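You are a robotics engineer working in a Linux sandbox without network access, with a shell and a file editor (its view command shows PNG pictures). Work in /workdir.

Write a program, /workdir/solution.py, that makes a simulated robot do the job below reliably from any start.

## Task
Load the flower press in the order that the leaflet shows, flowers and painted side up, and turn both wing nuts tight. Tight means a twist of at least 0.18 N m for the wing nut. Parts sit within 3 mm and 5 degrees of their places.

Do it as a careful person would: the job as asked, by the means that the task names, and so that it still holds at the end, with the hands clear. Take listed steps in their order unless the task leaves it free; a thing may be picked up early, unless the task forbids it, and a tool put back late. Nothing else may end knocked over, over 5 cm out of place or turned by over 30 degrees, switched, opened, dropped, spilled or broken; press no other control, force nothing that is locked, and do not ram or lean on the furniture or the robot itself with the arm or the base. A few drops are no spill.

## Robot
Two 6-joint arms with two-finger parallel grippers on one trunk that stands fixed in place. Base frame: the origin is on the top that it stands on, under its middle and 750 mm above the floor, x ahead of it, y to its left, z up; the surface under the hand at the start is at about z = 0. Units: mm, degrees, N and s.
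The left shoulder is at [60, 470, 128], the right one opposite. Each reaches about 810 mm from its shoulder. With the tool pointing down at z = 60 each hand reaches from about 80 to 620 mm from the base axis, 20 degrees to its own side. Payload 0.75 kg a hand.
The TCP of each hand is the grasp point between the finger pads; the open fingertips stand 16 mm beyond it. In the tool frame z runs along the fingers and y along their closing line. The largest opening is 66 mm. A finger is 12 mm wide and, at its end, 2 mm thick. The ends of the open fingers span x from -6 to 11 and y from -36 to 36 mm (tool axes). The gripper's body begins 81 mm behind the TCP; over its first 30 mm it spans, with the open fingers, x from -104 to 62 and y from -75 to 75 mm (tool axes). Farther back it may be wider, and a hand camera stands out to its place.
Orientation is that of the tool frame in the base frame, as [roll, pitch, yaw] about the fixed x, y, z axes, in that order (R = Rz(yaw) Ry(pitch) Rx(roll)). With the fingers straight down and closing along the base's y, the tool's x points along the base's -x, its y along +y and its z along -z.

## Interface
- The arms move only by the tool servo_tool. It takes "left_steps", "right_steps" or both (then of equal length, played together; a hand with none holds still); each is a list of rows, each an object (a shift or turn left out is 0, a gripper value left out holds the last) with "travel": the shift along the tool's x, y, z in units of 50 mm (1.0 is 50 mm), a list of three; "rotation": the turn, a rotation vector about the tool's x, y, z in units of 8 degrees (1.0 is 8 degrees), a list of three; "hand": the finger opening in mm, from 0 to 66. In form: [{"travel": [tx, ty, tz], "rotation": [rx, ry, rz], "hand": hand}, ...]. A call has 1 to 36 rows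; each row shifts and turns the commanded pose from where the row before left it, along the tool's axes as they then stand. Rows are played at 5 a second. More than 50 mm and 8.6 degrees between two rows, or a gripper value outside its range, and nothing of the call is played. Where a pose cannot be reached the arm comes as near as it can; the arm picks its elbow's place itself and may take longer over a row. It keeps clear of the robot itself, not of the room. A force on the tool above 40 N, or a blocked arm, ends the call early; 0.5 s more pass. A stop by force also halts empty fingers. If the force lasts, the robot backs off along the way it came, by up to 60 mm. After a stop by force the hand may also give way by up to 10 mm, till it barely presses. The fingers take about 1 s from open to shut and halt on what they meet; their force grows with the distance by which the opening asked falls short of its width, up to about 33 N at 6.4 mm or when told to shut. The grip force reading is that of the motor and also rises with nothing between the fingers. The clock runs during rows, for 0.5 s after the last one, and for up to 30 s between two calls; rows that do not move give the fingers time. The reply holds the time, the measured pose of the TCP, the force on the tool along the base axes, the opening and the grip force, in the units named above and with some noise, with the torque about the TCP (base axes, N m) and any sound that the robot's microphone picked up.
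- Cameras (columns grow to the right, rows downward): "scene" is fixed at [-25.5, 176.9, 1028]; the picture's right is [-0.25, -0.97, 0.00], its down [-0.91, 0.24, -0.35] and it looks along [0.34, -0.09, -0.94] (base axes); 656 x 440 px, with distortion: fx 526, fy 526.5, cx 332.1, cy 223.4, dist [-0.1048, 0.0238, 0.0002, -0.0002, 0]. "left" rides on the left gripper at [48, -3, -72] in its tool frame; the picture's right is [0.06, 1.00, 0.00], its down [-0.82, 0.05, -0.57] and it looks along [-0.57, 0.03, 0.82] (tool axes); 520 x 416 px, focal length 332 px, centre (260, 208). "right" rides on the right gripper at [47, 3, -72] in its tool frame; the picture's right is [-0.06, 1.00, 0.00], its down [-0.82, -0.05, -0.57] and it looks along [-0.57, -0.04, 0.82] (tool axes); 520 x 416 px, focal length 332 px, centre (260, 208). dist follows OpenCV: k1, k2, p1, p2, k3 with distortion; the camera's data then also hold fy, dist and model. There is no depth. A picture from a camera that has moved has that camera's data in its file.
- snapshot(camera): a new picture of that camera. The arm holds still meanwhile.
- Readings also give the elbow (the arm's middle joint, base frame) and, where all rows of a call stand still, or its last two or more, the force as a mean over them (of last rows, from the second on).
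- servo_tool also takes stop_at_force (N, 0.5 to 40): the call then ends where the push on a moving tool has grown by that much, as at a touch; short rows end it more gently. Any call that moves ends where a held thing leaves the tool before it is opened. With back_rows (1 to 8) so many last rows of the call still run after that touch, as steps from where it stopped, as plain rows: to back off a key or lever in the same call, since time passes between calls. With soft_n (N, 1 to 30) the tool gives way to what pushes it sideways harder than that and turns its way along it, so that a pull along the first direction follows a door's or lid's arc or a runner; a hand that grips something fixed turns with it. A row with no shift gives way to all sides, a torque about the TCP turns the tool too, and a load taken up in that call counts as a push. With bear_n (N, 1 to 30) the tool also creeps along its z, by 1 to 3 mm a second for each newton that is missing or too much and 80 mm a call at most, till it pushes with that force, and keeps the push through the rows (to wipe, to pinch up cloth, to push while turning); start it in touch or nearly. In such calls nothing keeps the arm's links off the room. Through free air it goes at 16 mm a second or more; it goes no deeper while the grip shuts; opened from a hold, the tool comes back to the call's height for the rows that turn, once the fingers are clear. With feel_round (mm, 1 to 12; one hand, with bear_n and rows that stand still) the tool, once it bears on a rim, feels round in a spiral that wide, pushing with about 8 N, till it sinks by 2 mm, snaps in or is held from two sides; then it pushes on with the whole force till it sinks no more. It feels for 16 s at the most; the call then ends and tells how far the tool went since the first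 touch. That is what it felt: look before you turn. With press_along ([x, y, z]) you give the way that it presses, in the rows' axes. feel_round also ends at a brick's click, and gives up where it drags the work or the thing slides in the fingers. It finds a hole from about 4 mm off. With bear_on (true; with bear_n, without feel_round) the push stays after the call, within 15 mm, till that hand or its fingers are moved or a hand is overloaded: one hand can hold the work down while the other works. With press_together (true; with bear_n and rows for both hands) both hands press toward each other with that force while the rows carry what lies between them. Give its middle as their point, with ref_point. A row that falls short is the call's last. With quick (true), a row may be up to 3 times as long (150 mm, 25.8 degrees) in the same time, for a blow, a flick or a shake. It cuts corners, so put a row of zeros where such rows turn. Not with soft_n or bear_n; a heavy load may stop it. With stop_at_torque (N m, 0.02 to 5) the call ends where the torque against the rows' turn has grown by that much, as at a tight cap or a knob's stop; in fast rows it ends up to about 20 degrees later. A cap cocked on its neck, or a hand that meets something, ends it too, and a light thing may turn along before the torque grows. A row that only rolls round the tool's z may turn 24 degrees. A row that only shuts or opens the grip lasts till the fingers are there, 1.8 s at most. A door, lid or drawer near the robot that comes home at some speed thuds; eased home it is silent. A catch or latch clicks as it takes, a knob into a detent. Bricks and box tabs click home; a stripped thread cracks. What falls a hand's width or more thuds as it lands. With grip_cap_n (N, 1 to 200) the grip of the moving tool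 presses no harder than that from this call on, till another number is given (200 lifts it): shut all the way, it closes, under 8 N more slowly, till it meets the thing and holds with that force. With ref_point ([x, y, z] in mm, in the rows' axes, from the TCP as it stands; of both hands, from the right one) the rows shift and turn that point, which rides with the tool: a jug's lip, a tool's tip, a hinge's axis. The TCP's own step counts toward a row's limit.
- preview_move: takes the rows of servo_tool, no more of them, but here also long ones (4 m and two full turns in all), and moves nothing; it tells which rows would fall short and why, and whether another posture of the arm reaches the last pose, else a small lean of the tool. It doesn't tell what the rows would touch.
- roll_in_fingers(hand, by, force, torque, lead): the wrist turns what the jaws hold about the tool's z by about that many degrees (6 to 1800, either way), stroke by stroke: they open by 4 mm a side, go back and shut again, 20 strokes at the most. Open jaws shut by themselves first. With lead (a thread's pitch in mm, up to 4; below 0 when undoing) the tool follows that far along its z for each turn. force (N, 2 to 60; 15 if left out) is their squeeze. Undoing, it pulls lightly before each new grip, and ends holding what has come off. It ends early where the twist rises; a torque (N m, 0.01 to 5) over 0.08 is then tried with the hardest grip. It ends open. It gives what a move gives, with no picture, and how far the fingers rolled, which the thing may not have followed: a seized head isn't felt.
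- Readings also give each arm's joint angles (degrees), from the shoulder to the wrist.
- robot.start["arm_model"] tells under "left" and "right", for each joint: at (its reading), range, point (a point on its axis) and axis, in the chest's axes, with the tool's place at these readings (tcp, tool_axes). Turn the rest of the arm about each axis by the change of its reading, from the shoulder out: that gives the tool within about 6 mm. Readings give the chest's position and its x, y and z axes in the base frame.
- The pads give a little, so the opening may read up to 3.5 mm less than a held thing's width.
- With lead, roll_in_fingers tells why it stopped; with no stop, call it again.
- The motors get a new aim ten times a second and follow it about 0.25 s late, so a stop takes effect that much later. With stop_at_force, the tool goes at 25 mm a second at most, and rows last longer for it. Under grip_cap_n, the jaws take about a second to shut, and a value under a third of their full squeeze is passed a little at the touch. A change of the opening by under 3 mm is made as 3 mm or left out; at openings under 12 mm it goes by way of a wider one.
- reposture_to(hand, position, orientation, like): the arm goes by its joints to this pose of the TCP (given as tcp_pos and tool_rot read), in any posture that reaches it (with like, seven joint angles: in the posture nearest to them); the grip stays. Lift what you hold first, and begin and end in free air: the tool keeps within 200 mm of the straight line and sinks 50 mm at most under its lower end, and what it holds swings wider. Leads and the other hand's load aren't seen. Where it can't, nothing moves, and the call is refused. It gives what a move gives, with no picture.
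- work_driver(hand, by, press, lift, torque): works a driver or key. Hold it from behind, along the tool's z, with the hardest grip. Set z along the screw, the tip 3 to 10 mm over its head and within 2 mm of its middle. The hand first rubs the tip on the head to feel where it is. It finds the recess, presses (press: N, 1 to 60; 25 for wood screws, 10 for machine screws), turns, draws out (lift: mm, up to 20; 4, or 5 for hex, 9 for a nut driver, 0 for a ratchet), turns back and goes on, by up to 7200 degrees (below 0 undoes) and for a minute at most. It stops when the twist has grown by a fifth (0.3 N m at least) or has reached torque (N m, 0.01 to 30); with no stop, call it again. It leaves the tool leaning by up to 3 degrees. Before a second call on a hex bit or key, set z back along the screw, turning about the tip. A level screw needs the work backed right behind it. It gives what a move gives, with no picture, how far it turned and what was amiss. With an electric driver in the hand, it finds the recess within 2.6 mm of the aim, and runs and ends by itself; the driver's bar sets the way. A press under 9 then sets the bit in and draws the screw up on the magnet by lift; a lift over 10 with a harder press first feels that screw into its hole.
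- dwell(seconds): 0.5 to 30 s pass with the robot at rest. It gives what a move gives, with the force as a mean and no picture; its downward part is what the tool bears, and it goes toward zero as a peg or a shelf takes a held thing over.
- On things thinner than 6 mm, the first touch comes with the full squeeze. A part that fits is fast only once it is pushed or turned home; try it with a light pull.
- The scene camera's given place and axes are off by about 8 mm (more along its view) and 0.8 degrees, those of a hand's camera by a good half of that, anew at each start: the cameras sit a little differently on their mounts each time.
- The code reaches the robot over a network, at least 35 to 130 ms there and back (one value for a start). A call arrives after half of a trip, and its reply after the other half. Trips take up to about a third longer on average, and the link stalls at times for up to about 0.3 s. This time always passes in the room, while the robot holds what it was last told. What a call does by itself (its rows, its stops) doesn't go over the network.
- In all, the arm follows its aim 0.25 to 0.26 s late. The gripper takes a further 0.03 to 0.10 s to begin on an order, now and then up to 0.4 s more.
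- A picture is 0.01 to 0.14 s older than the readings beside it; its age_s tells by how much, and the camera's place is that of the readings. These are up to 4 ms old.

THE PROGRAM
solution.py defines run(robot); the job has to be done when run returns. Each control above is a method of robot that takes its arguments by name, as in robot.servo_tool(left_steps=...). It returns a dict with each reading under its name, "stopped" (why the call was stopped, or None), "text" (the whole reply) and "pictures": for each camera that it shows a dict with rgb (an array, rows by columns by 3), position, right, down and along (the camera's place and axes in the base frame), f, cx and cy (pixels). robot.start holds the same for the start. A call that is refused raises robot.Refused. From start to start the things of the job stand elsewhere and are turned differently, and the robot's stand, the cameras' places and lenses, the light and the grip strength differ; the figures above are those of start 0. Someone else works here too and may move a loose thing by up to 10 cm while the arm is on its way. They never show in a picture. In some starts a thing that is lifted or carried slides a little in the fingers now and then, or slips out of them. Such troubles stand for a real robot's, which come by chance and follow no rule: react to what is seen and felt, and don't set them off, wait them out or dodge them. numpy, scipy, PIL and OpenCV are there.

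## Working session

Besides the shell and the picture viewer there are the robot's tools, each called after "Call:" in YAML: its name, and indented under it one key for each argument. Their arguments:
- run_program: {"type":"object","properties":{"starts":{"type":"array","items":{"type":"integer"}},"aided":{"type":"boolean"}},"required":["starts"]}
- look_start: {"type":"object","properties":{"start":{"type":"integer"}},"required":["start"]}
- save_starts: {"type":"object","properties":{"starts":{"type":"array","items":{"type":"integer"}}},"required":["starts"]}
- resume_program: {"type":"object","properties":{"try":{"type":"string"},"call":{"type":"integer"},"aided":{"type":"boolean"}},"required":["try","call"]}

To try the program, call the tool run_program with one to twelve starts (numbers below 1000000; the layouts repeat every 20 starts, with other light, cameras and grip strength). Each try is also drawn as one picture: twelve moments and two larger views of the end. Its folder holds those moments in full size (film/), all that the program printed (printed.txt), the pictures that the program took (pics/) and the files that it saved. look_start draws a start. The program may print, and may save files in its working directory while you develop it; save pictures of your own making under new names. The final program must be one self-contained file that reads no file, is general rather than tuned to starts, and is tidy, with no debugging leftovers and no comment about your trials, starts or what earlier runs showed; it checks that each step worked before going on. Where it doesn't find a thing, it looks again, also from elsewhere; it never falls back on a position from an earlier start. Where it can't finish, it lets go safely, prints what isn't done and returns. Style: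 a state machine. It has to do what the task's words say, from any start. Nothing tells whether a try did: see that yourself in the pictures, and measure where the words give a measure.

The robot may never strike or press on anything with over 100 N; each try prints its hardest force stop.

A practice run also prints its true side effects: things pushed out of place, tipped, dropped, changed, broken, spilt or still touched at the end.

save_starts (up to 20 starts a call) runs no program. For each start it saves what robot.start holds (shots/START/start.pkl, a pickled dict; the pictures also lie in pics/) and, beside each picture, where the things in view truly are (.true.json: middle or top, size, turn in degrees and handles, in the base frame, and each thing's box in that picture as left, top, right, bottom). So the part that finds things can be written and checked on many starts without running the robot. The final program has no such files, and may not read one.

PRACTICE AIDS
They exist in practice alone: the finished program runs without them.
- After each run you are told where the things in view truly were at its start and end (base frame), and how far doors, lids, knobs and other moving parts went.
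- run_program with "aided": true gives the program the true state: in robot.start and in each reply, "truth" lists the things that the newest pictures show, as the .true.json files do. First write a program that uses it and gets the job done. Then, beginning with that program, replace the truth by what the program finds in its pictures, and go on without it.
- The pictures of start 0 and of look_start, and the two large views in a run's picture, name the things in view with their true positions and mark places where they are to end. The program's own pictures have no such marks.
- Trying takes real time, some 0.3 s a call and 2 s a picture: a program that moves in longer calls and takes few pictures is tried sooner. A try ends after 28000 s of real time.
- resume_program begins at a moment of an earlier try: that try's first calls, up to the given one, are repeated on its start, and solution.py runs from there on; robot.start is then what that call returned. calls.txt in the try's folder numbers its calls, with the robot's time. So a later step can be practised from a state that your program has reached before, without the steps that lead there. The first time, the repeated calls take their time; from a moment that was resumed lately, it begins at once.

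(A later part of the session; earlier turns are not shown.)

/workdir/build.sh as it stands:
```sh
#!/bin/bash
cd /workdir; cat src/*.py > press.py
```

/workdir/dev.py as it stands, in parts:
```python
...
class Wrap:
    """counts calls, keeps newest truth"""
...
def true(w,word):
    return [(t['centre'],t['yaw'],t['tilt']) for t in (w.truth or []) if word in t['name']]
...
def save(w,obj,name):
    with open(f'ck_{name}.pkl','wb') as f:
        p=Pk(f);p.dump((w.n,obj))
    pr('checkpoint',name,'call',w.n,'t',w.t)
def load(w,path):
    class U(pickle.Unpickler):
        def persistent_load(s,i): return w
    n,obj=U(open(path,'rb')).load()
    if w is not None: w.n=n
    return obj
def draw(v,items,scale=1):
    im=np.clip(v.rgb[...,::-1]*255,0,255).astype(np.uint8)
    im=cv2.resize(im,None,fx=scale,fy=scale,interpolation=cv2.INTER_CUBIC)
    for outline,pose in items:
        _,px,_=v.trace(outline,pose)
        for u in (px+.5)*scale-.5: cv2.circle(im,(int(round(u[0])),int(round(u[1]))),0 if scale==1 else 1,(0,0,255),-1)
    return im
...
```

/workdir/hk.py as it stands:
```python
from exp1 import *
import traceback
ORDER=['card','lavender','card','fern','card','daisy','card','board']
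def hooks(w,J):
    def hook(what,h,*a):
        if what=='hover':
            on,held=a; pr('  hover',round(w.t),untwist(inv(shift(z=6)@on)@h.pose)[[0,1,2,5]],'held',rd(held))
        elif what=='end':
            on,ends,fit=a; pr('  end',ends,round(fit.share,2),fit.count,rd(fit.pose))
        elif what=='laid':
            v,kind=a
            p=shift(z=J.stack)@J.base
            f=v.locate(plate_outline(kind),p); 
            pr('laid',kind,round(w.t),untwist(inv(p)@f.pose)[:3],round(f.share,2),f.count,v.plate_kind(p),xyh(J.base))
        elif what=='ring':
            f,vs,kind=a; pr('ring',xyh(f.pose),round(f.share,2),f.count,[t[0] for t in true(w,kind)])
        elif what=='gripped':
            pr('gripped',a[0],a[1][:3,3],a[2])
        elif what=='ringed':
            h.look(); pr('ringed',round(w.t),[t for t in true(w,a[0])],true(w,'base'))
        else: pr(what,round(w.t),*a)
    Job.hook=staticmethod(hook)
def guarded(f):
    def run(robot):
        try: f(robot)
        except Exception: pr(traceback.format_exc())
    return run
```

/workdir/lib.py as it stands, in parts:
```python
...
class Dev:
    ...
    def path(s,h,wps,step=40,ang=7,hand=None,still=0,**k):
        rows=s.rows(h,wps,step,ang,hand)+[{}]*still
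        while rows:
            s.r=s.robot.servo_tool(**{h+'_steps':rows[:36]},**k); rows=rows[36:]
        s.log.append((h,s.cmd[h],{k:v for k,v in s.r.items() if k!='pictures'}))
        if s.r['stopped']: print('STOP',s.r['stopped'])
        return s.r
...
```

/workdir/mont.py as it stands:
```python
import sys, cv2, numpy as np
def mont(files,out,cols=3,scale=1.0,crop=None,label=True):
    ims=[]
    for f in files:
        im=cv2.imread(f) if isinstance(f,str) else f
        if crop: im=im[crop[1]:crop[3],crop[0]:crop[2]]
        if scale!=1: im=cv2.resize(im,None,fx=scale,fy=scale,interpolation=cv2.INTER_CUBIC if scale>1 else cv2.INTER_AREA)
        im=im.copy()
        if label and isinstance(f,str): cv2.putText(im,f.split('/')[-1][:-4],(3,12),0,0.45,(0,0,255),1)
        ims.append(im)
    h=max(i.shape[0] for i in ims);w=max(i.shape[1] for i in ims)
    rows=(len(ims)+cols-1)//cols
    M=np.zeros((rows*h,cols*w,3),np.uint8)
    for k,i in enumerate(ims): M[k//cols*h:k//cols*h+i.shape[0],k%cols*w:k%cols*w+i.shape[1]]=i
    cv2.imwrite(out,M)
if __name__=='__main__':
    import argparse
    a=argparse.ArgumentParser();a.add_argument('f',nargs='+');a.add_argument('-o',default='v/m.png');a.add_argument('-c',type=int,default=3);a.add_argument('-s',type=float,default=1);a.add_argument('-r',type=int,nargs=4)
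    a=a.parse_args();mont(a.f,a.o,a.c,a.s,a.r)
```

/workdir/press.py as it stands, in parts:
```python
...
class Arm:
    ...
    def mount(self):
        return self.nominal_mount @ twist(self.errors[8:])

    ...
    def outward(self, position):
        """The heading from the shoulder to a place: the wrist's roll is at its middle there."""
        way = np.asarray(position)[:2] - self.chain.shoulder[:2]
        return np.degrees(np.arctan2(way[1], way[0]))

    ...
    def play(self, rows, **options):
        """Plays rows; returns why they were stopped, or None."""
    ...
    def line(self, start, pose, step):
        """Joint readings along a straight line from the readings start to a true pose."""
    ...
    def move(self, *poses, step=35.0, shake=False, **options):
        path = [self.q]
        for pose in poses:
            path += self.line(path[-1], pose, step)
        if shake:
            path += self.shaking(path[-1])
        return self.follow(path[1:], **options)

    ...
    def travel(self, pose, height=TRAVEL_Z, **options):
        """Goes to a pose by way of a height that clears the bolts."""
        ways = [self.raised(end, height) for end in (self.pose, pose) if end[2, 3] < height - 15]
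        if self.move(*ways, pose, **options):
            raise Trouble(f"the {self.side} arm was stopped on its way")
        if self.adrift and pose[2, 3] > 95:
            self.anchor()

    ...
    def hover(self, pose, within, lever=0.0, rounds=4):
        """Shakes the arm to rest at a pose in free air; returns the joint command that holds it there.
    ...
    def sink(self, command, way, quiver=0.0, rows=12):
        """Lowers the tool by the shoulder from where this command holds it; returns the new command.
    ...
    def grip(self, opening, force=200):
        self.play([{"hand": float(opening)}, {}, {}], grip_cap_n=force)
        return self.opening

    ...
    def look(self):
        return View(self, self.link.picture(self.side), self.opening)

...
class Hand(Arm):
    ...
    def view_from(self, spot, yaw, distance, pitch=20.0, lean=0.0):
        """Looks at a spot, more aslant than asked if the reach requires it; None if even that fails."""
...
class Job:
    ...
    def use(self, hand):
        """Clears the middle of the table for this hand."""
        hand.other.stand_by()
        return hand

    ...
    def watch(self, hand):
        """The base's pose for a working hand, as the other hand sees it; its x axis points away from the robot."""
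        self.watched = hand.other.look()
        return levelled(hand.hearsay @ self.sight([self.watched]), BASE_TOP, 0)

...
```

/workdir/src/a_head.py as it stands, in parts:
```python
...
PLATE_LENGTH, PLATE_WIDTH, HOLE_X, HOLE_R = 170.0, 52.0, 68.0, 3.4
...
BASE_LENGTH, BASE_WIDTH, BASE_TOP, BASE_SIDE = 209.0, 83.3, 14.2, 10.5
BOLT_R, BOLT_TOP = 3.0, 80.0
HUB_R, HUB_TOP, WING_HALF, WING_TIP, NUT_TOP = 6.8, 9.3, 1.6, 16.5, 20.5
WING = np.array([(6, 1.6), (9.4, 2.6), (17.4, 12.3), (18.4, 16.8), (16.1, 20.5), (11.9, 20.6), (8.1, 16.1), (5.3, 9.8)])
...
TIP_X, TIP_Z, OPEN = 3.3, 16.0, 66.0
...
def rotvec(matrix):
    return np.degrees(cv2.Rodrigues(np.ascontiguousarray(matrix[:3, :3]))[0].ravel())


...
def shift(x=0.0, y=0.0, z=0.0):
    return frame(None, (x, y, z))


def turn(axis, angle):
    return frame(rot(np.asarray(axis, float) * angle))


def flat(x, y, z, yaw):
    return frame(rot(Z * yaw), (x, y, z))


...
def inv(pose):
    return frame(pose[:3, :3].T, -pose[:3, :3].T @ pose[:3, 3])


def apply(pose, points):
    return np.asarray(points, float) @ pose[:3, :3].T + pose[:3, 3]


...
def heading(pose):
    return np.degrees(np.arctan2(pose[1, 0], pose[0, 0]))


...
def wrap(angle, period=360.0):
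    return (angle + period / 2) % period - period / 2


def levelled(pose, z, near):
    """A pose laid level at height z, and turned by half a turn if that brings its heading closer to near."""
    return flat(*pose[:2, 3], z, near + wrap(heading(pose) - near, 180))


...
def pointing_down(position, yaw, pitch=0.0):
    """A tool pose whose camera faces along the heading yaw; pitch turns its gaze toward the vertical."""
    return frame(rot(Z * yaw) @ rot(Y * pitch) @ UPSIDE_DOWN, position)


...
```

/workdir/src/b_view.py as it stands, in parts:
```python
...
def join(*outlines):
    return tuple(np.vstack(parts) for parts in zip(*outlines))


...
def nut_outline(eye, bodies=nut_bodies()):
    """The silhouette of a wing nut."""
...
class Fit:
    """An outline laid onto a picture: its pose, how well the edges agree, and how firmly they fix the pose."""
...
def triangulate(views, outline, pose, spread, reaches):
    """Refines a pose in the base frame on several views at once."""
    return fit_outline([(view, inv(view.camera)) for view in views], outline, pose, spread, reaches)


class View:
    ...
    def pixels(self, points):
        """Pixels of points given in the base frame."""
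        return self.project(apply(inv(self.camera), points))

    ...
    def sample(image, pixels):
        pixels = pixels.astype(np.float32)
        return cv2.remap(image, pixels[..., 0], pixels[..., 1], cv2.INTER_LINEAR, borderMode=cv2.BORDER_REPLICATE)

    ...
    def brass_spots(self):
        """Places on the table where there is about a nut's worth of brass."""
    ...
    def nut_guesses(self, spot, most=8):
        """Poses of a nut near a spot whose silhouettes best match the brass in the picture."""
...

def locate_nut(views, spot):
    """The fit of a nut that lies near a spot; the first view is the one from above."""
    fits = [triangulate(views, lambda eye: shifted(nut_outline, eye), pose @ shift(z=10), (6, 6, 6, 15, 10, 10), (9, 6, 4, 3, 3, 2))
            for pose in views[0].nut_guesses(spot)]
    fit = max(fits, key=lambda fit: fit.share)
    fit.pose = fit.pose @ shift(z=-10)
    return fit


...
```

View /workdir/start0/pics/000_scene.png

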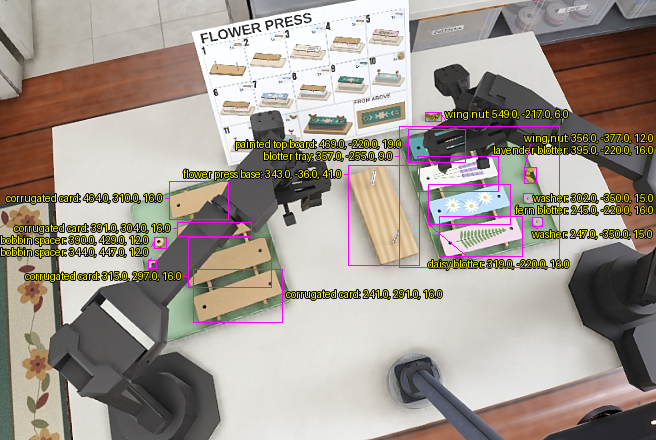

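```bash
cd /workdir && cat > t16.py <<'E'
import json,glob,numpy as np
for s in range(20):
    T={}
    for f in glob.glob(f'shots/{s}/pics/*.true.json'):
        for t in json.load(open(f))['things']:
            T[(t['name'],tuple(t['centre']))]=t
    out=[]
    for (n,c),t in T.items():
        if 'nut' in n: out.append(f"{c} yaw {t['yaw']} tilt {t['tilt']} d={np.hypot(c[0]-60,c[1]+470):.0f} out={np.degrees(np.arctan2(c[1]+470,c[0]-60)):.0f}")
    tr=[(c,t['yaw']) for (n,c),t in T.items() if 'blotter tray' in n]
    print(s,' | '.join(out),tr)
E
python3 t16.py; python3 - <<'E'
import pickle
s=pickle.load(open('/workdir/shots/6/start.pkl','rb'))
print(s['arm_model']['right'])
E
```

```text
0 (356.0, -377.0, 12.0) yaw -28.0 tilt 90 d=310 out=17 | (549.0, -217.0, 6.0) yaw 83.0 tilt 114 d=551 out=27 [((357.0, -255.0, 9.0), -90.0)]
1 (349.0, -449.0, 12.0) yaw 108.0 tilt 90 d=290 out=4 [((351.0, -328.0, 9.0), -90.0)]
2 (406.0, -367.0, 12.0) yaw 71.0 tilt 90 d=361 out=17 | (509.0, -419.0, 6.0) yaw -5.0 tilt 114 d=452 out=6 [((357.0, -255.0, 9.0), -90.0)]
3 (340.0, -445.0, 12.0) yaw 135.0 tilt 90 d=281 out=5 | (533.0, -335.0, 6.0) yaw 9.0 tilt 114 d=492 out=16 [((357.0, -355.0, 9.0), -90.0)]
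4 (402.0, -389.0, 12.0) yaw -28.0 tilt 90 d=351 out=13 | (551.0, -210.0, 6.0) yaw 99.0 tilt 114 d=556 out=28 []
5 (377.0, -348.0, 15.0) yaw -10.0 tilt 0 d=340 out=21 [((357.0, -255.0, 9.0), -90.0)]
6 (369.0, -342.0, 15.0) yaw -12.0 tilt 0 d=334 out=23 | (556.0, -272.0, 6.0) yaw -34.0 tilt 114 d=534 out=22 [((352.0, -249.0, 9.0), -92.0)]
7 (390.0, -436.0, 12.0) yaw 94.0 tilt 90 d=332 out=6 | (567.0, -385.0, 6.0) yaw -172.0 tilt 114 d=514 out=10 []
8 (358.0, -415.0, 12.0) yaw 44.0 tilt 90 d=303 out=10 [((357.0, -305.0, 9.0), -90.0)]
9 (378.0, -425.0, 15.0) yaw -11.0 tilt 0 d=321 out=8 | (527.0, -444.0, 8.0) yaw -152.0 tilt 83 d=468 out=3 [((359.0, -331.0, 9.0), -91.0)]
10 (377.0, -448.0, 15.0) yaw -10.0 tilt 0 d=318 out=4 | (609.0, -418.0, 6.0) yaw 148.0 tilt 114 d=551 out=5 []
11 (400.0, -400.0, 7.0) yaw 180.0 tilt 104 d=347 out=12 | (420.0, -464.0, 7.0) yaw -171.0 tilt 90 d=360 out=1 [((357.0, -255.0, 9.0), -90.0)]
12 (344.0, -503.0, 12.0) yaw -112.0 tilt 19 d=286 out=-7 | (539.0, -329.0, 7.0) yaw -64.0 tilt 90 d=499 out=16 [((357.0, -355.0, 9.0), -90.0)]
13 (396.0, -340.0, 12.0) yaw -171.0 tilt 90 d=360 out=21 | (607.0, -357.0, 6.0) yaw -57.0 tilt 114 d=559 out=12 [((357.0, -255.0, 9.0), -90.0)]
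14 (330.0, -481.0, 12.0) yaw -99.0 tilt 90 d=270 out=-2 | (598.0, -316.0, 6.0) yaw 98.0 tilt 114 d=560 out=16 []
15 (360.0, -455.0, 12.0) yaw 111.0 tilt 90 d=300 out=3 | (490.0, -468.0, 12.0) yaw 3.0 tilt 90 d=430 out=0 [((355.0, -362.0, 9.0), -87.0)]
16 (360.0, -397.0, 9.0) yaw 124.0 tilt 75 d=309 out=14 | (425.0, -405.0, 6.0) yaw -176.0 tilt 114 d=371 out=10 [((357.0, -255.0, 9.0), -90.0)]
17 (363.0, -470.0, 12.0) yaw 176.0 tilt 90 d=303 out=0 | (585.0, -318.0, 6.0) yaw 150.0 tilt 114 d=547 out=16 [((358.0, -367.0, 9.0), -89.0)]
18 (377.0, -448.0, 15.0) yaw -10.0 tilt 0 d=318 out=4 | (475.0, -510.0, 6.0) yaw -138.0 tilt 114 d=417 out=-6 []
19 (321.0, -498.0, 10.0) yaw -88.0 tilt 93 d=262 out=-6 | (474.0, -485.0, 12.0) yaw 1.0 tilt 90 d=414 out=-2 []
{'at': [53.08, 22.65, 0.0, 57.89, 0.1, 100.45, 52.76], 'range': [[-175.0, 175.0], [-104.0, 70.0], [0.0, 0.0], [2.0, 178.0], [-175.0, 175.0], [-105.0, 126.0], [-175.0, 175.0]], 'point': [[60.0, -470.0, -48.0], [60.0, -470.0, 0.0], [60.0, -470.0, 0.0], [162.4, -333.7, 254.0], [280.9, -176.0, 286.8], [340.2, -97.1, 303.3], [339.0, -98.5, 198.6]], 'axis': [[0.0, 0.0, 1.0], [-0.7994, 0.6008, 0.0], [0.0, 0.0, 0.0], [-0.7994, 0.6008, 0.0], [0.5926, 0.7886, 0.1644], [-0.7996, 0.6005, 0.0017], [-0.0117, -0.0127, -0.9999]], 'slides': [False, False, False, False, False, False, False], 'tcp': [337.9, -99.7, 103.6], 'tool_axes': [[-0.9999, -0.0049, 0.011], [-0.005, 0.9999, -0.0127], [-0.0109, -0.0127, -0.9999]]}
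```

```bash
cd /workdir && cat t15.py; ls runs/020_start0/pics | tail -20
```

```text
from off import *
ims=[]
for s in (0,1,9,10,11,12,15,16):
    J,data=pickle.load(open(f'small{s}.pkl','rb')); groups={}; line=[]
    for t,v,truth in data:
        if v.arm.sign>0: continue
        v.develop()
        if t=='over':
            tr=[np.array(a['centre']) for a in truth if 'nut' in a['name']]
            line.append((len([p for p in tr if v.sees(v.pixels(p),15)]),[int(min([np.linalg.norm(p-q) for p in tr],default=99)) for q in v.brass_spots()]))
        elif 'nut' in t['name']: groups.setdefault(tuple(t['centre']),[t]).append(v)
    print(s,'over',line)
    for c,(t,*vs) in groups.items():
        spot=min(vs[0].brass_spots(),key=lambda p:np.linalg.norm(p-c))
        t0=time.time(); f=locate_nut(vs,spot)
        print('   ',t['yaw'],t['tilt'],'->',round(heading(f.pose)),round(tilt(f.pose)),'roll',round(np.degrees(np.arcsin(f.pose[2,0]))),apply(f.pose,Z*10)-c,round(f.share,2),f.count,round(time.time()-t0,1))
        v=vs[0]; u=v.pixels(apply(f.pose,Z*10)).astype(int)*2
        ims.append(draw(v,[(nut_outline,inv(v.camera)@f.pose)],2)[u[1]-100:u[1]+100,u[0]-100:u[0]+100])
while len(ims)%7: ims.append(ims[0]*0)
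cv2.imwrite('v/m.png',np.vstack([np.hstack(ims[i:i+7]) for i in range(0,len(ims),7)]))
049_right.json
049_right.png
051_right.json
051_right.png
054_right.json
054_right.png
056_right.json
056_right.png
058_right.json
058_right.png
061_right.json
061_right.png
063_right.json
063_right.png
065_right.json
065_right.png
068_right.json
068_right.png
071_right.json
071_right.png
```

```bash
cd /workdir && python3 - <<'E'
import re
s=open('src/b_view.py').read()
old=s[s.index('def locate_nut(views, spot):'):]
new='''def nut_about_middle(eye):
    points, normals, tangents = nut_outline(eye + Z * NUT_MIDDLE)
    return points - Z * NUT_MIDDLE, normals, tangents


def locate_nut(views, spot):
    """The fit of a nut that lies near a spot; the first view is the one from above."""
    fits = [triangulate(views, nut_about_middle, pose @ shift(z=NUT_MIDDLE), (6, 6, 6, 15, 10, 10), (9, 6, 4, 3, 3, 2))
            for pose in views[0].nut_guesses(spot)]
    fit = max(fits, key=lambda fit: fit.share, default=Fit(shift(*spot)))
    fit.pose = fit.pose @ shift(z=-NUT_MIDDLE)
    return fit
'''
s=s.replace(old,new)
open('src/b_view.py','w').write(s)
s=open('src/a_head.py').read()
s=s.replace("HUB_R, HUB_TOP, WING_HALF, WING_TIP, NUT_TOP = 6.8, 9.3, 1.6, 16.5, 20.5","HUB_R, HUB_TOP, WING_HALF, WING_TIP, NUT_TOP, NUT_MIDDLE, NUT_SPAN = 6.8, 9.3, 1.6, 16.5, 20.5, 10.0, 36.8")
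open('src/a_head.py','w').write(s)
E
./build.sh
cat > solution.py <<'E'
import sys; sys.path.insert(0,'/workdir')
from hk import *
NUT_IN_TOOL=np.array([[0,1,0],[1,0,0],[0,0,-1.]])
def nrd(p): return np.r_[p[:3,3],rotvec(NUT_IN_TOOL.T@p[:3,:3])]
def held_nut(v,held,spread=(1.5,.7,3,10,3,3)):
    prior=inv(v.arm.mount)@held@shift(z=WING_TIP)
    def out(eye):
        p,n,t=nut_outline(eye+Z*WING_TIP); return p-Z*WING_TIP,n,t
    f=max((v.fit(out,prior@shift(y=y)@turn(X,a),spread,(6,4,3,2,2),prior) for y in (0,2,-2) for a in (0,10,-10)),key=lambda f:f.count)
    f.pose=v.arm.mount@f.pose@shift(z=-WING_TIP)
    return f
@guarded
def run(robot):
    t0=time.time()
    w=Wrap(robot); J=load(w,'/workdir/runs/019_start6/ck_ready.pkl'); hooks(w,J); J.link.reply=robot.start if 'left_tcp_pos' in robot.start else J.link.reply
    h=J.use(J.right)
    spot=np.array([369,-342,12.])
    vs=[h.view_from(spot,h.outward(spot)+sw,170,p) for sw,p in ((0,-10),(0,22))][::-1]
    spot=min(vs[0].brass_spots(),key=lambda p:np.linalg.norm(p-spot))
    f=locate_nut(vs,spot); nut=f.pose; pr('nut',xyh(nut),f.share,true(w,'nut'))
    out=h.outward(spot); yaw=out+wrap(heading(nut)+90-out,180)
    nut=flat(*nut[:3,3],yaw+90)
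    g=pointing_down(nut[:3,3]+Z*(TIP_Z+5),yaw)
    h.travel(shift(z=30)@g,height=70,step=25,hand=52.)
    h.hover(g,(1.2,2,2),rounds=4)
    held=inv(h.pose)@nut; pr('held',nrd(held))
    pr('grip',h.grip(0),J.link.reply['right_finger_force'])
    h.move(shift(z=30)@g,step=10)
    end=-1
    bolt=apply(levelled(J.base,BOLT_TOP,0),X*end*HOLE_X)
    yaw=h.outward(bolt)+80
    above=pointing_down(bolt+Z*45,yaw)
    h.travel(above,rest=2)
    v=h.look(); f=held_nut(v,held); held=f.pose; pr('in hand',nrd(held),f.share,f.count,true(w,'nut'))
    cv2.imwrite('held.png',draw(v,[(nut_outline,inv(h.mount)@held)],2))
    J.held=held
    save(w,J,'nutheld')
    b=J.watch(h); pr('base',xyh(b),true(w,'base'))
    bolt=apply(b,[end*HOLE_X+.5,0,BOLT_TOP-BASE_TOP])
    on=pointing_down((0,0,0),yaw); on=shift(*(bolt-apply(on,held[:3,3])))@on
    cmd=h.hover(shift(z=6)@on,(.8,.8,5),rounds=6); pr('hover',(h.pose-on)[:3,3])
    cmd=h.sink(cmd,(h.pose-on)[2,3]+8,quiver=1.3)
    v=h.look(); f=held_nut(v,held); pr('sunk',(h.pose-on)[:3,3],nrd(f.pose),f.share,true(w,'nut'),J.link.reply['text'])
    h.other.look()
    J.cmd=cmd;J.on=on
    save(w,J,'onbolt')
    for i in range(4):
        h.play([{'rotation':[0,0,15/8]}]*3+[{}]); h.aim=h.aim@turn(Z,45)
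        r=J.link.reply
        v=h.look(); f=held_nut(v,held); pr('turn',i,h.q[5],(h.pose-on)[:3,3],nrd(f.pose),round(f.share,2),r['right_wrist_torque'],r['right_wrist_force'],true(w,'nut'),true(w,'base'))
    h.other.look()
    h.grip(52); h.look(); pr('open',true(w,'nut')); h.other.look()
    pr('real',time.time()-t0,time.process_time())
E
```

```text
(no output)
```

Call:
resume_program:
  try: "019_start6"
  call: 62
  aided: true

```text
start 6: the program ran to its end; ended at 181 s after 31 calls; force stops 0; side effects: none; picture: runs/024_start6/film.png
truly, at the start (base frame, mm): flower press base middle [274.0, 21.0, 41.0], turned -9.0 degrees; corrugated card middle [221.0, 338.0, 16.0], turned -90.0 degrees; lavender blotter middle [390.0, -215.0, 16.0], turned -93.0 degrees; corrugated card middle [295.0, 335.0, 16.0], turned -91.0 degrees; fern blotter middle [241.0, -211.0, 16.0], turned -92.0 degrees; corrugated card middle [371.0, 333.0, 16.0], turned -92.0 degrees; daisy blotter middle [315.0, -213.0, 16.0], turned -91.0 degrees; corrugated card middle [445.0, 331.0, 16.0], turned -93.0 degrees; painted top board middle [464.0, -217.0, 19.0], turned -92.0 degrees; bobbin spacer middle [336.0, 476.0, 12.0], turned 67.0 degrees; washer middle [239.0, -341.0, 15.0], turned -92.0 degrees; bobbin spacer middle [379.0, 490.0, 12.0], turned 179.0 degrees; washer middle [294.0, -342.0, 15.0], turned -92.0 degrees; wing nut middle [369.0, -342.0, 15.0], turned -12.0 degrees; wing nut middle [556.0, -272.0, 6.0], turned -34.0 degrees; blotter tray middle [352.0, -249.0, 9.0], turned -92.0 degrees
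truly, at the end (base frame, mm): flower press base middle [274.0, 7.0, 41.0], turned -2.0 degrees; corrugated card middle [221.0, 338.0, 16.0], turned -90.0 degrees; lavender blotter middle [391.0, -215.0, 16.0], turned -93.0 degrees; corrugated card middle [295.0, 335.0, 16.0], turned -91.0 degrees; fern blotter middle [241.0, -211.0, 16.0], turned -92.0 degrees; corrugated card middle [371.0, 333.0, 16.0], turned -92.0 degrees; daisy blotter middle [315.0, -213.0, 16.0], turned -91.0 degrees; corrugated card middle [445.0, 331.0, 16.0], turned -93.0 degrees; painted top board middle [464.0, -217.0, 19.0], turned -92.0 degrees; bobbin spacer middle [336.0, 476.0, 12.0], turned 67.0 degrees; washer middle [239.0, -341.0, 15.0], turned -92.0 degrees; bobbin spacer middle [379.0, 490.0, 12.0], turned 179.0 degrees; washer middle [294.0, -342.0, 15.0], turned -92.0 degrees; wing nut middle [206.0, 9.0, 84.0], turned -116.0 degrees; wing nut middle [556.0, -272.0, 6.0], turned -34.0 degrees; card tray middle [334.0, 369.0, 7.0], turned -92.0 degrees
```

```bash
cd /workdir && d=$(ls -d runs/* | tail -1); cat $d/out.txt; ls $d/pics/*.png; python3 mont.py $d/held.png $(ls $d/pics/*.png | tail -10 | sed -n '2p;3p;8p;9p;10p') -o v/m.png -c 3 -s 1
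```

```text
nut [ 367.73 -341.5     4.08  168.83    1.02] 0.9689922480620154 [([369.0, -342.0, 15.0], -12.0, 0), ([556.0, -272.0, 6.0], -34.0, 114)]
held [-0.04  0.26 21.87  0.   -0.21  0.36]
grip 34.9 32.8
in hand [ 0.6  -0.2  21.22  1.15 -0.49  1.11] 0.9482758620689655 55.0 [([204.0, 3.0, 118.0], 63.0, 1)]
checkpoint nutheld call 74 t 156.2
base [271.9    6.46  14.2   -0.72   0.  ] [([275.0, 7.0, 41.0], -1.0, 0)]
hover [ 0.4  -0.69  5.64]
sunk [ 0.37  0.47 -5.8 ] [ 0.49 -0.45 20.11  1.01  0.17  1.28] 0.9655172413793104 [([206.0, 8.0, 85.0], 63.0, 1), ([556.0, -272.0, 6.0], -34.0, 114)] time_s: 170.7
left_tcp_pos: [273.2, 201.2, 200.4]
left_tool_rot: [177.1, 0.1, 88.9]
left_wrist_force: [-0.1, -0.5, 0.3]
left_wrist_torque: [0.0, -0.01, -0.01]
left_gripper_width: 65.8
left_finger_force: 0.1
left_joint angles: [52.9, -4.0, 0.0, 100.1, -2.3, 82.2, -38.0]
left_elbow: [82.9, 438.9, 430.9]
right_tcp_pos: [206.6, 6.8, 98.2]
right_tool_rot: [178.3, 0.1, -28.6]
right_wrist_force: [-1.8, -4.8, 2.2]
right_wrist_torque: [0.17, -0.09, 0.02]
right_gripper_width: 34.2
right_finger_force: 32.8
right_joint angles: [72.7, 32.0, 0.0, 68.2, 0.5, 81.5, -78.8]
right_elbow: [122.0, -269.9, 351.1]
right joints allow a turn about the tool's z of: [250.0, -90.0]
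chest position: [-0.1, 0.0, 127.9]
chest axes: [[1.0, 0.0, 0.0], [0.0, 1.0, 0.0], [0.0, 0.0, 1.0]]
checkpoint onbolt call 81 t 170.7
turn 0 -34.483498079045226 [-0.03  0.66 -6.62] [ 0.1  -0.56 20.06 -0.18  0.74  0.63] 0.95 [-0.16, 0.07, 0.03] [-0.9, -3.3, 1.3] [([206.0, 8.0, 85.0], 19.0, 0), ([556.0, -272.0, 6.0], -34.0, 114)] [([274.0, 7.0, 41.0], -2.0, 0)]
turn 1 10.434560091253374 [-0.03  0.85 -7.22] [ 0.13 -0.17 19.78  0.07 -0.26  0.58] 0.95 [0.11, 0.03, 0.03] [-2.3, -6.3, -0.6] [([206.0, 9.0, 85.0], -26.0, 0), ([556.0, -272.0, 6.0], -34.0, 114)] [([274.0, 7.0, 41.0], -2.0, 0)]
turn 2 55.52440868798971 [-0.23  0.85 -7.73] [ 0.34  0.16 19.5   0.97 -1.36  0.78] 0.96 [-0.02, 0.12, 0.03] [0.5, 0.7, 3.1] [([206.0, 9.0, 85.0], -71.0, 0), ([556.0, -272.0, 6.0], -34.0, 114)] [([274.0, 7.0, 41.0], -2.0, 0)]
turn 3 100.64342344857985 [-0.03  1.05 -8.12] [ 0.57  0.14 19.49  2.18 -1.32  0.54] 0.95 [0.01, 0.06, 0.0] [-2.5, -5.7, 0.5] [([206.0, 9.0, 84.0], -116.0, 0), ([556.0, -272.0, 6.0], -34.0, 114)] [([274.0, 7.0, 41.0], -2.0, 0)]
open [([206.0, 9.0, 84.0], -116.0, 0), ([556.0, -272.0, 6.0], -34.0, 114)]
real 77.60088276863098 2.34475111
runs/024_start6/pics/082_right.png
runs/024_start6/pics/084_right.png
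runs/024_start6/pics/086_right.png
runs/024_start6/pics/096_right.png
runs/024_start6/pics/097_left.png
runs/024_start6/pics/104_right.png
runs/024_start6/pics/105_left.png
runs/024_start6/pics/107_right.png
runs/024_start6/pics/109_right.png
runs/024_start6/pics/111_right.png
runs/024_start6/pics/113_right.png
runs/024_start6/pics/114_left.png
runs/024_start6/pics/117_right.png
runs/024_start6/pics/118_left.png
```

View /workdir/v/m.png

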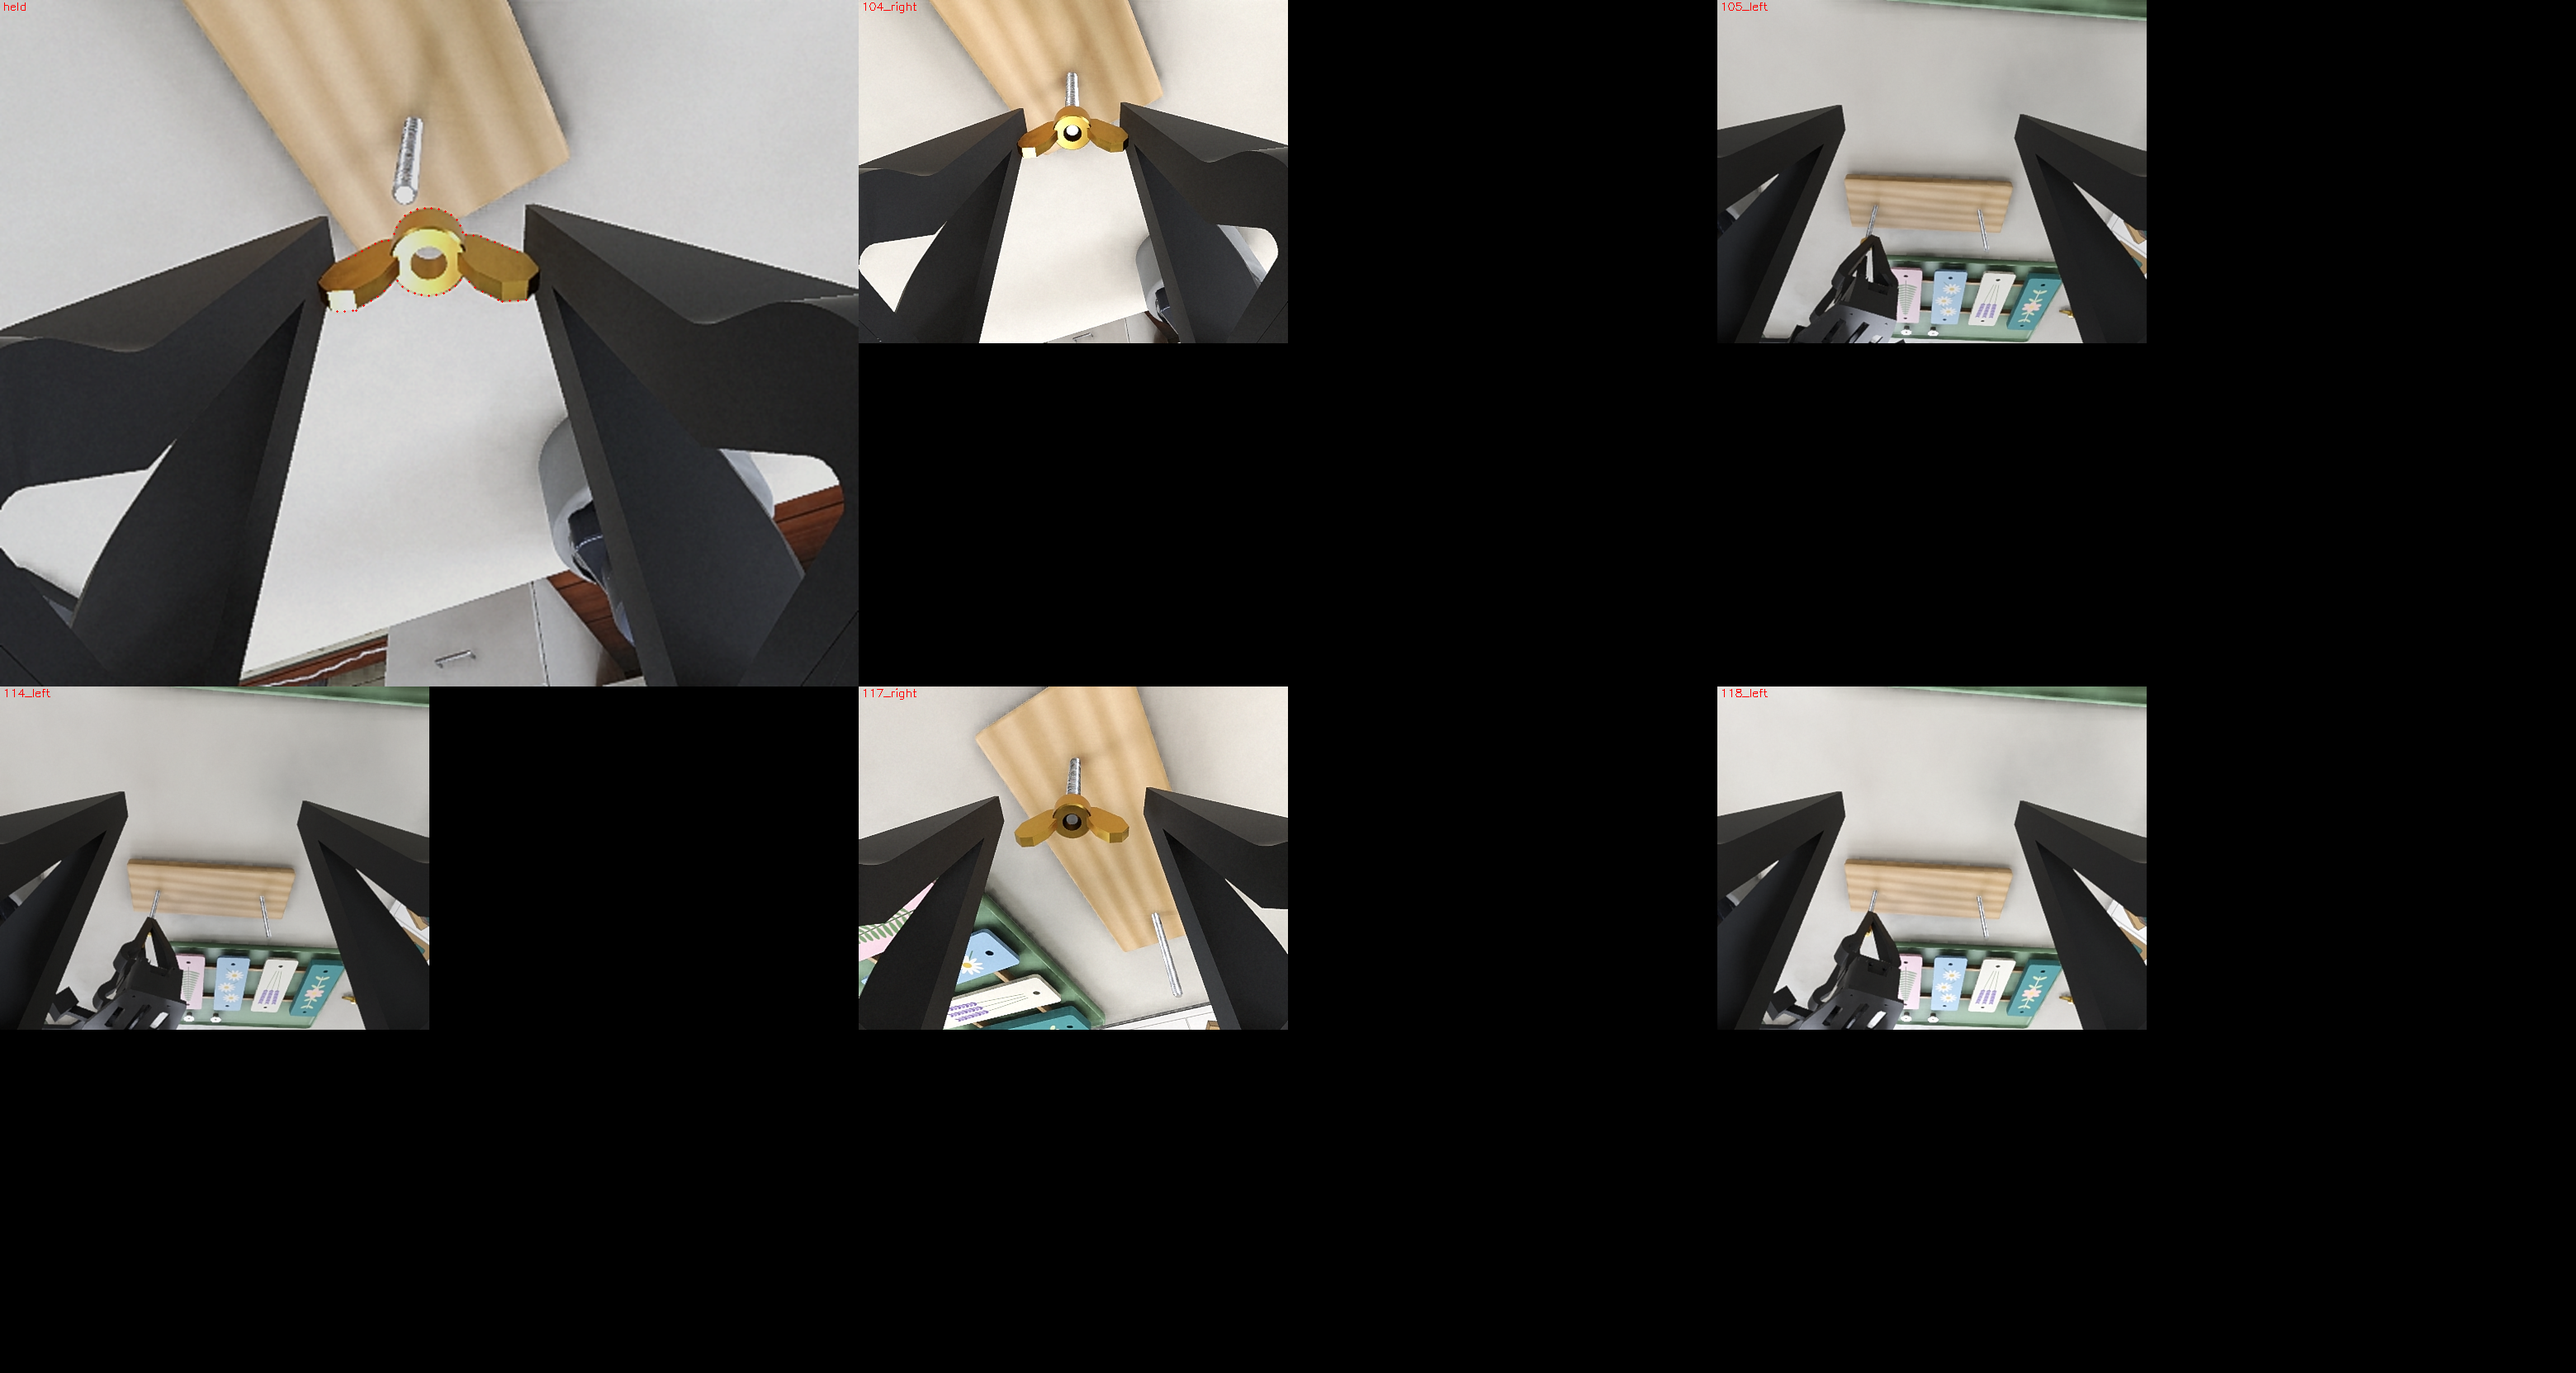

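```bash
cd /workdir
cat > nx.py <<'E'
from hk import *
NUT_IN_TOOL=np.array([[0,1,0],[1,0,0],[0,0,-1.]])
def nrd(p): return np.r_[p[:3,3],rotvec(NUT_IN_TOOL.T@p[:3,:3])]
def held_nut(v,held,spread=(1.5,.7,3,10,3,3)):
    prior=inv(v.arm.mount)@held@shift(z=WING_TIP)
    def out(eye):
        p,n,t=nut_outline(eye+Z*WING_TIP); return p-Z*WING_TIP,n,t
    f=max((v.fit(out,prior@shift(y=y)@turn(X,a),spread,(6,4,3,2,2),prior) for y in (0,2,-2) for a in (0,10,-10)),key=lambda f:f.count)
    f.pose=v.arm.mount@f.pose@shift(z=-WING_TIP)
    return f
def resume(robot,path):
    w=Wrap(robot); J=load(w,path); hooks(w,J)
    J.link.robot=w
    if 'left_tcp_pos' in robot.start: J.link.reply=robot.start
    return w,J
def roll(h,a,n):
    h.aim=h.aim@turn(Z,a)
    return [{'rotation':[0,0,a/n/8]} for _ in range(n)]
E
cat > solution.py <<'E'
import sys; sys.path.insert(0,'/workdir')
from nx import *
@guarded
def run(robot):
    t0=time.time()
    w,J=resume(robot,'/workdir/runs/024_start6/ck_onbolt.pkl'); h=J.right; held=J.held
    for i in range(16):
        h.play(roll(h,180,8)); r=J.link.reply
        tq=r['right_wrist_torque'][2]
        h.play([{'hand':48.}]+roll(h,-180,8))
        v=h.look(); f=held_nut(v,held,(2,2,3,3,3,10)); held=f.pose
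        pr(i,round(w.t,1),'q6',round(h.q[5],1),'tq',tq,nrd(held),round(f.share,2),'nut',xyh(h.pose@held),true(w,'nut')[0],true(w,'base'))
        h.play([{'hand':0.}])
    pr('real',time.time()-t0,time.process_time())
E
```

```text
(no output)
```

Call:
resume_program:
  try: "024_start6"
  call: 81
  aided: true

```text
start 6: the program ran to its end; ended at 281 s after 64 calls; force stops 0; side effects: none; picture: runs/025_start6/film.png
truly, at the start (base frame, mm): flower press base middle [274.0, 21.0, 41.0], turned -9.0 degrees; corrugated card middle [221.0, 338.0, 16.0], turned -90.0 degrees; lavender blotter middle [390.0, -215.0, 16.0], turned -93.0 degrees; corrugated card middle [295.0, 335.0, 16.0], turned -91.0 degrees; fern blotter middle [241.0, -211.0, 16.0], turned -92.0 degrees; corrugated card middle [371.0, 333.0, 16.0], turned -92.0 degrees; daisy blotter middle [315.0, -213.0, 16.0], turned -91.0 degrees; corrugated card middle [445.0, 331.0, 16.0], turned -93.0 degrees; painted top board middle [464.0, -217.0, 19.0], turned -92.0 degrees; bobbin spacer middle [336.0, 476.0, 12.0], turned 67.0 degrees; washer middle [239.0, -341.0, 15.0], turned -92.0 degrees; bobbin spacer middle [379.0, 490.0, 12.0], turned 179.0 degrees; washer middle [294.0, -342.0, 15.0], turned -92.0 degrees; wing nut middle [369.0, -342.0, 15.0], turned -12.0 degrees; wing nut middle [556.0, -272.0, 6.0], turned -34.0 degrees; blotter tray middle [352.0, -249.0, 9.0], turned -92.0 degrees
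truly, at the end (base frame, mm): flower press base middle [182.0, -20.0, 41.0], turned -154.0 degrees; corrugated card middle [221.0, 338.0, 16.0], turned -90.0 degrees; lavender blotter middle [385.0, -259.0, 16.0], turned -87.0 degrees; corrugated card middle [295.0, 335.0, 16.0], turned -91.0 degrees; fern blotter middle [235.0, -267.0, 16.0], turned -87.0 degrees; corrugated card middle [371.0, 333.0, 16.0], turned -92.0 degrees; daisy blotter middle [309.0, -263.0, 16.0], turned -85.0 degrees; corrugated card middle [445.0, 331.0, 16.0], turned -93.0 degrees; painted top board middle [458.0, -253.0, 19.0], turned -86.0 degrees; bobbin spacer middle [336.0, 476.0, 12.0], turned 67.0 degrees; washer middle [246.0, -399.0, 15.0], turned -86.0 degrees; bobbin spacer middle [379.0, 490.0, 12.0], turned 179.0 degrees; washer middle [300.0, -395.0, 15.0], turned -86.0 degrees; wing nut middle [243.0, 10.0, 79.0], turned -90.0 degrees; wing nut middle [556.0, -272.0, 6.0], turned -34.0 degrees; card tray middle [334.0, 369.0, 7.0], turned -92.0 degrees
```

```bash
cd /workdir && d=$(ls -d runs/* | tail -1); cat $d/out.txt
```

```text
0 176.2 q6 -78.6 tq 0.01 [ 0.72 -0.41 17.82  0.84  1.53  1.65] 0.93 nut [ 204.9     7.44   74.47 -115.47    1.1 ] ([206.0, 8.0, 84.0], -116.0, 0) [([274.0, 0.0, 41.0], -6.0, 0)]
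1 182.6 q6 -78.3 tq 0.01 [ 0.43 -2.54 17.06  0.64  1.84  2.67] 0.93 nut [ 205.23    9.24   73.76 -114.64    0.96] ([207.0, 10.0, 84.0], 65.0, 0) [([265.0, -24.0, 41.0], -30.0, 0)]
2 189.1 q6 -78.7 tq 0.0 [-0.34 -0.8  16.51  0.88  1.65  3.76] 0.93 nut [ 203.85    8.36   73.46 -113.15    1.21] ([205.0, 9.0, 84.0], -114.0, 0) [([264.0, -25.0, 41.0], -30.0, 0)]
3 195.4 q6 -78.0 tq 0.06 [ 0.51 -1.25 16.59  0.75  2.02  4.69] 0.92 nut [ 203.71    7.59   73.07 -112.82    1.12] ([206.0, 8.0, 83.0], 66.0, 0) [([265.0, -25.0, 41.0], -30.0, 0)]
4 202.6 q6 -78.6 tq -0.01 [-0.88 -0.04 17.28  0.75  1.96  5.55] 0.92 nut [ 202.08    7.34   72.51 -111.46    1.02] ([204.0, 8.0, 83.0], -112.0, 0) [([263.0, -26.0, 41.0], -29.0, 0)]
5 209.9 q6 -78.2 tq 0.04 [-0.23  0.09 17.36  0.58  1.84  6.55] 0.93 nut [ 204.06    7.28   71.64 -110.86    0.93] ([206.0, 8.0, 82.0], 68.0, 0) [([265.0, -26.0, 41.0], -29.0, 0)]
6 216.2 q6 -78.6 tq 0.04 [-0.71 -2.43 16.68  0.66  2.3   7.55] 0.95 nut [ 203.12    8.88   71.53 -109.46    0.87] ([205.0, 9.0, 82.0], -110.0, 0) [([264.0, -25.0, 41.0], -30.0, 0)]
7 222.7 q6 -78.6 tq 0.06 [ 0.11 -0.65 18.45  0.97  1.96 10.65] 0.92 nut [ 203.25    7.83   71.13 -106.36    1.14] ([205.0, 8.0, 81.0], 73.0, 0) [([264.0, -25.0, 41.0], -30.0, 0)]
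8 229.9 q6 -78.8 tq -0.03 [-0.73  0.64 18.16 -2.9   3.07 18.44] 0.32 nut [202.7    6.74  71.16 -98.56   3.02] ([204.0, 7.0, 81.0], -51.0, 0) [([264.0, -26.0, 41.0], -29.0, 0)]
9 236.6 q6 -79.0 tq 0.02 [ 1.33 -1.07 18.77 -2.85  4.74 13.47] 0.31 nut [ 204.61    7.3    70.4  -103.25    3.78] ([206.0, 8.0, 80.0], 132.0, 0) [([265.0, -26.0, 41.0], -30.0, 0)]
10 243.3 q6 -78.6 tq 0.01 [-0.39 -0.51 18.78 -4.42  4.24 15.75] 0.37 nut [ 203.23    7.92   70.5  -101.43    4.85] ([205.0, 8.0, 80.0], -48.0, 0) [([264.0, -25.0, 41.0], -30.0, 0)]
11 250.0 q6 -78.7 tq 0.01 [ 1.21 -0.91 19.06 -2.61  4.92 13.98] 0.37 nut [ 204.22    7.1    69.21 -103.03    3.74] ([206.0, 7.0, 79.0], 133.0, 0) [([265.0, -26.0, 41.0], -29.0, 0)]
12 257.6 q6 -78.9 tq 0.06 [ 3.21 -1.11 19.41 -3.28  4.42 13.45] 0.31 nut [ 205.36    6.99   69.96 -103.3     3.99] ([207.0, 7.0, 79.0], -7.0, 0) [([229.0, -57.0, 41.0], -71.0, 0)]
13 264.6 q6 -79.5 tq 0.01 [ 2.41 -1.24 18.84 -3.84  4.41 10.63] 0.1 nut [ 207.04    6.47   70.72 -105.73    4.27] ([205.0, -27.0, 79.0], -98.0, 0) [([140.0, -47.0, 41.0], -163.0, 0)]
14 272.4 q6 -79.4 tq -0.02 [ 4.7  -0.89 20.61 -3.45  3.62  1.53] 0.07 nut [ 211.06    3.08   70.   -115.09    3.17] ([243.0, 9.0, 79.0], -90.0, 0) [([181.0, -21.0, 41.0], -154.0, 0)]
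15 279.3 q6 -79.4 tq 0.04 [ 5.7  -1.66 21.17 -3.65  3.27 -3.09] 0.1 nut [ 212.34    4.1    69.73 -119.7     3.26] ([243.0, 10.0, 79.0], -90.0, 0) [([182.0, -20.0, 41.0], -154.0, 0)]
real 177.20311903953552 2.837954972
```

```bash
cd /workdir
cat > solution.py <<'E'
import sys; sys.path.insert(0,'/workdir')
from nx import *
@guarded
def run(robot):
    w,J=resume(robot,'/workdir/runs/019_start6/ck_ready.pkl'); R,L=J.right,J.left
    L.travel(pointing_down((270,200,240),-90,-50),hand=66.,rest=2)
    out=[]
    for yaw,op in ((0,40.),(90,40.),(90,0.)):
        R.travel(pointing_down((270,-60,170),yaw),hand=op,rest=6)
        v=L.look(); out.append((v,R.pose))
    ims=[]
    for (v,p),ax in zip(out,(X,Y,Y)):
        a,z=np.meshgrid(np.arange(-150,150,.6),np.arange(-260,40,.6))
        pts=apply(p,a[...,None]*ax+z[...,None]*Z)
        im=np.clip(v.sample(v.rgb,v.pixels(pts))[...,::-1]**.6*255,0,255).astype(np.uint8).copy()
        for k in range(0,500,83): 
            kk=int(round(k/83*50/.6)); cv2.line(im,(kk,0),(kk,499),(0,0,255),1); kk+=int(10/.6); cv2.line(im,(0,kk),(499,kk),(0,0,255),1)
        ims.append(im)
    cv2.imwrite('hand.png',np.hstack(ims))
E
```

```text
(no output)
```

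Call:
resume_program:
  try: "019_start6"
  call: 62
  aided: true

```text
start 6: the program ran to its end; ended at 144 s after 7 calls; force stops 0; side effects: none; picture: runs/026_start6/film.png
truly, at the start (base frame, mm): flower press base middle [274.0, 21.0, 41.0], turned -9.0 degrees; corrugated card middle [221.0, 338.0, 16.0], turned -90.0 degrees; lavender blotter middle [390.0, -215.0, 16.0], turned -93.0 degrees; corrugated card middle [295.0, 335.0, 16.0], turned -91.0 degrees; fern blotter middle [241.0, -211.0, 16.0], turned -92.0 degrees; corrugated card middle [371.0, 333.0, 16.0], turned -92.0 degrees; daisy blotter middle [315.0, -213.0, 16.0], turned -91.0 degrees; corrugated card middle [445.0, 331.0, 16.0], turned -93.0 degrees; painted top board middle [464.0, -217.0, 19.0], turned -92.0 degrees; bobbin spacer middle [336.0, 476.0, 12.0], turned 67.0 degrees; washer middle [239.0, -341.0, 15.0], turned -92.0 degrees; bobbin spacer middle [379.0, 490.0, 12.0], turned 179.0 degrees; washer middle [294.0, -342.0, 15.0], turned -92.0 degrees; wing nut middle [369.0, -342.0, 15.0], turned -12.0 degrees; wing nut middle [556.0, -272.0, 6.0], turned -34.0 degrees; blotter tray middle [352.0, -249.0, 9.0], turned -92.0 degrees
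truly, at the end (base frame, mm): flower press base middle [275.0, 7.0, 41.0], turned -1.0 degrees; corrugated card middle [221.0, 338.0, 16.0], turned -90.0 degrees; lavender blotter middle [390.0, -215.0, 16.0], turned -93.0 degrees; corrugated card middle [295.0, 335.0, 16.0], turned -91.0 degrees; fern blotter middle [241.0, -211.0, 16.0], turned -92.0 degrees; corrugated card middle [371.0, 333.0, 16.0], turned -92.0 degrees; daisy blotter middle [315.0, -213.0, 16.0], turned -91.0 degrees; corrugated card middle [445.0, 331.0, 16.0], turned -93.0 degrees; painted top board middle [464.0, -217.0, 19.0], turned -92.0 degrees; bobbin spacer middle [336.0, 476.0, 12.0], turned 67.0 degrees; washer middle [239.0, -341.0, 15.0], turned -92.0 degrees; washer middle [294.0, -342.0, 15.0], turned -92.0 degrees; wing nut middle [369.0, -342.0, 15.0], turned -12.0 degrees; wing nut middle [556.0, -272.0, 6.0], turned -34.0 degrees; blotter tray middle [352.0, -249.0, 9.0], turned -92.0 degrees; card tray middle [334.0, 369.0, 7.0], turned -92.0 degrees
```

```bash
cd /workdir && d=$(ls -d runs/* | tail -1); cat $d/out.txt; cp $d/hand.png v/m.png
```

```text
cat: runs/026_start6/out.txt: No such file or directory
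```

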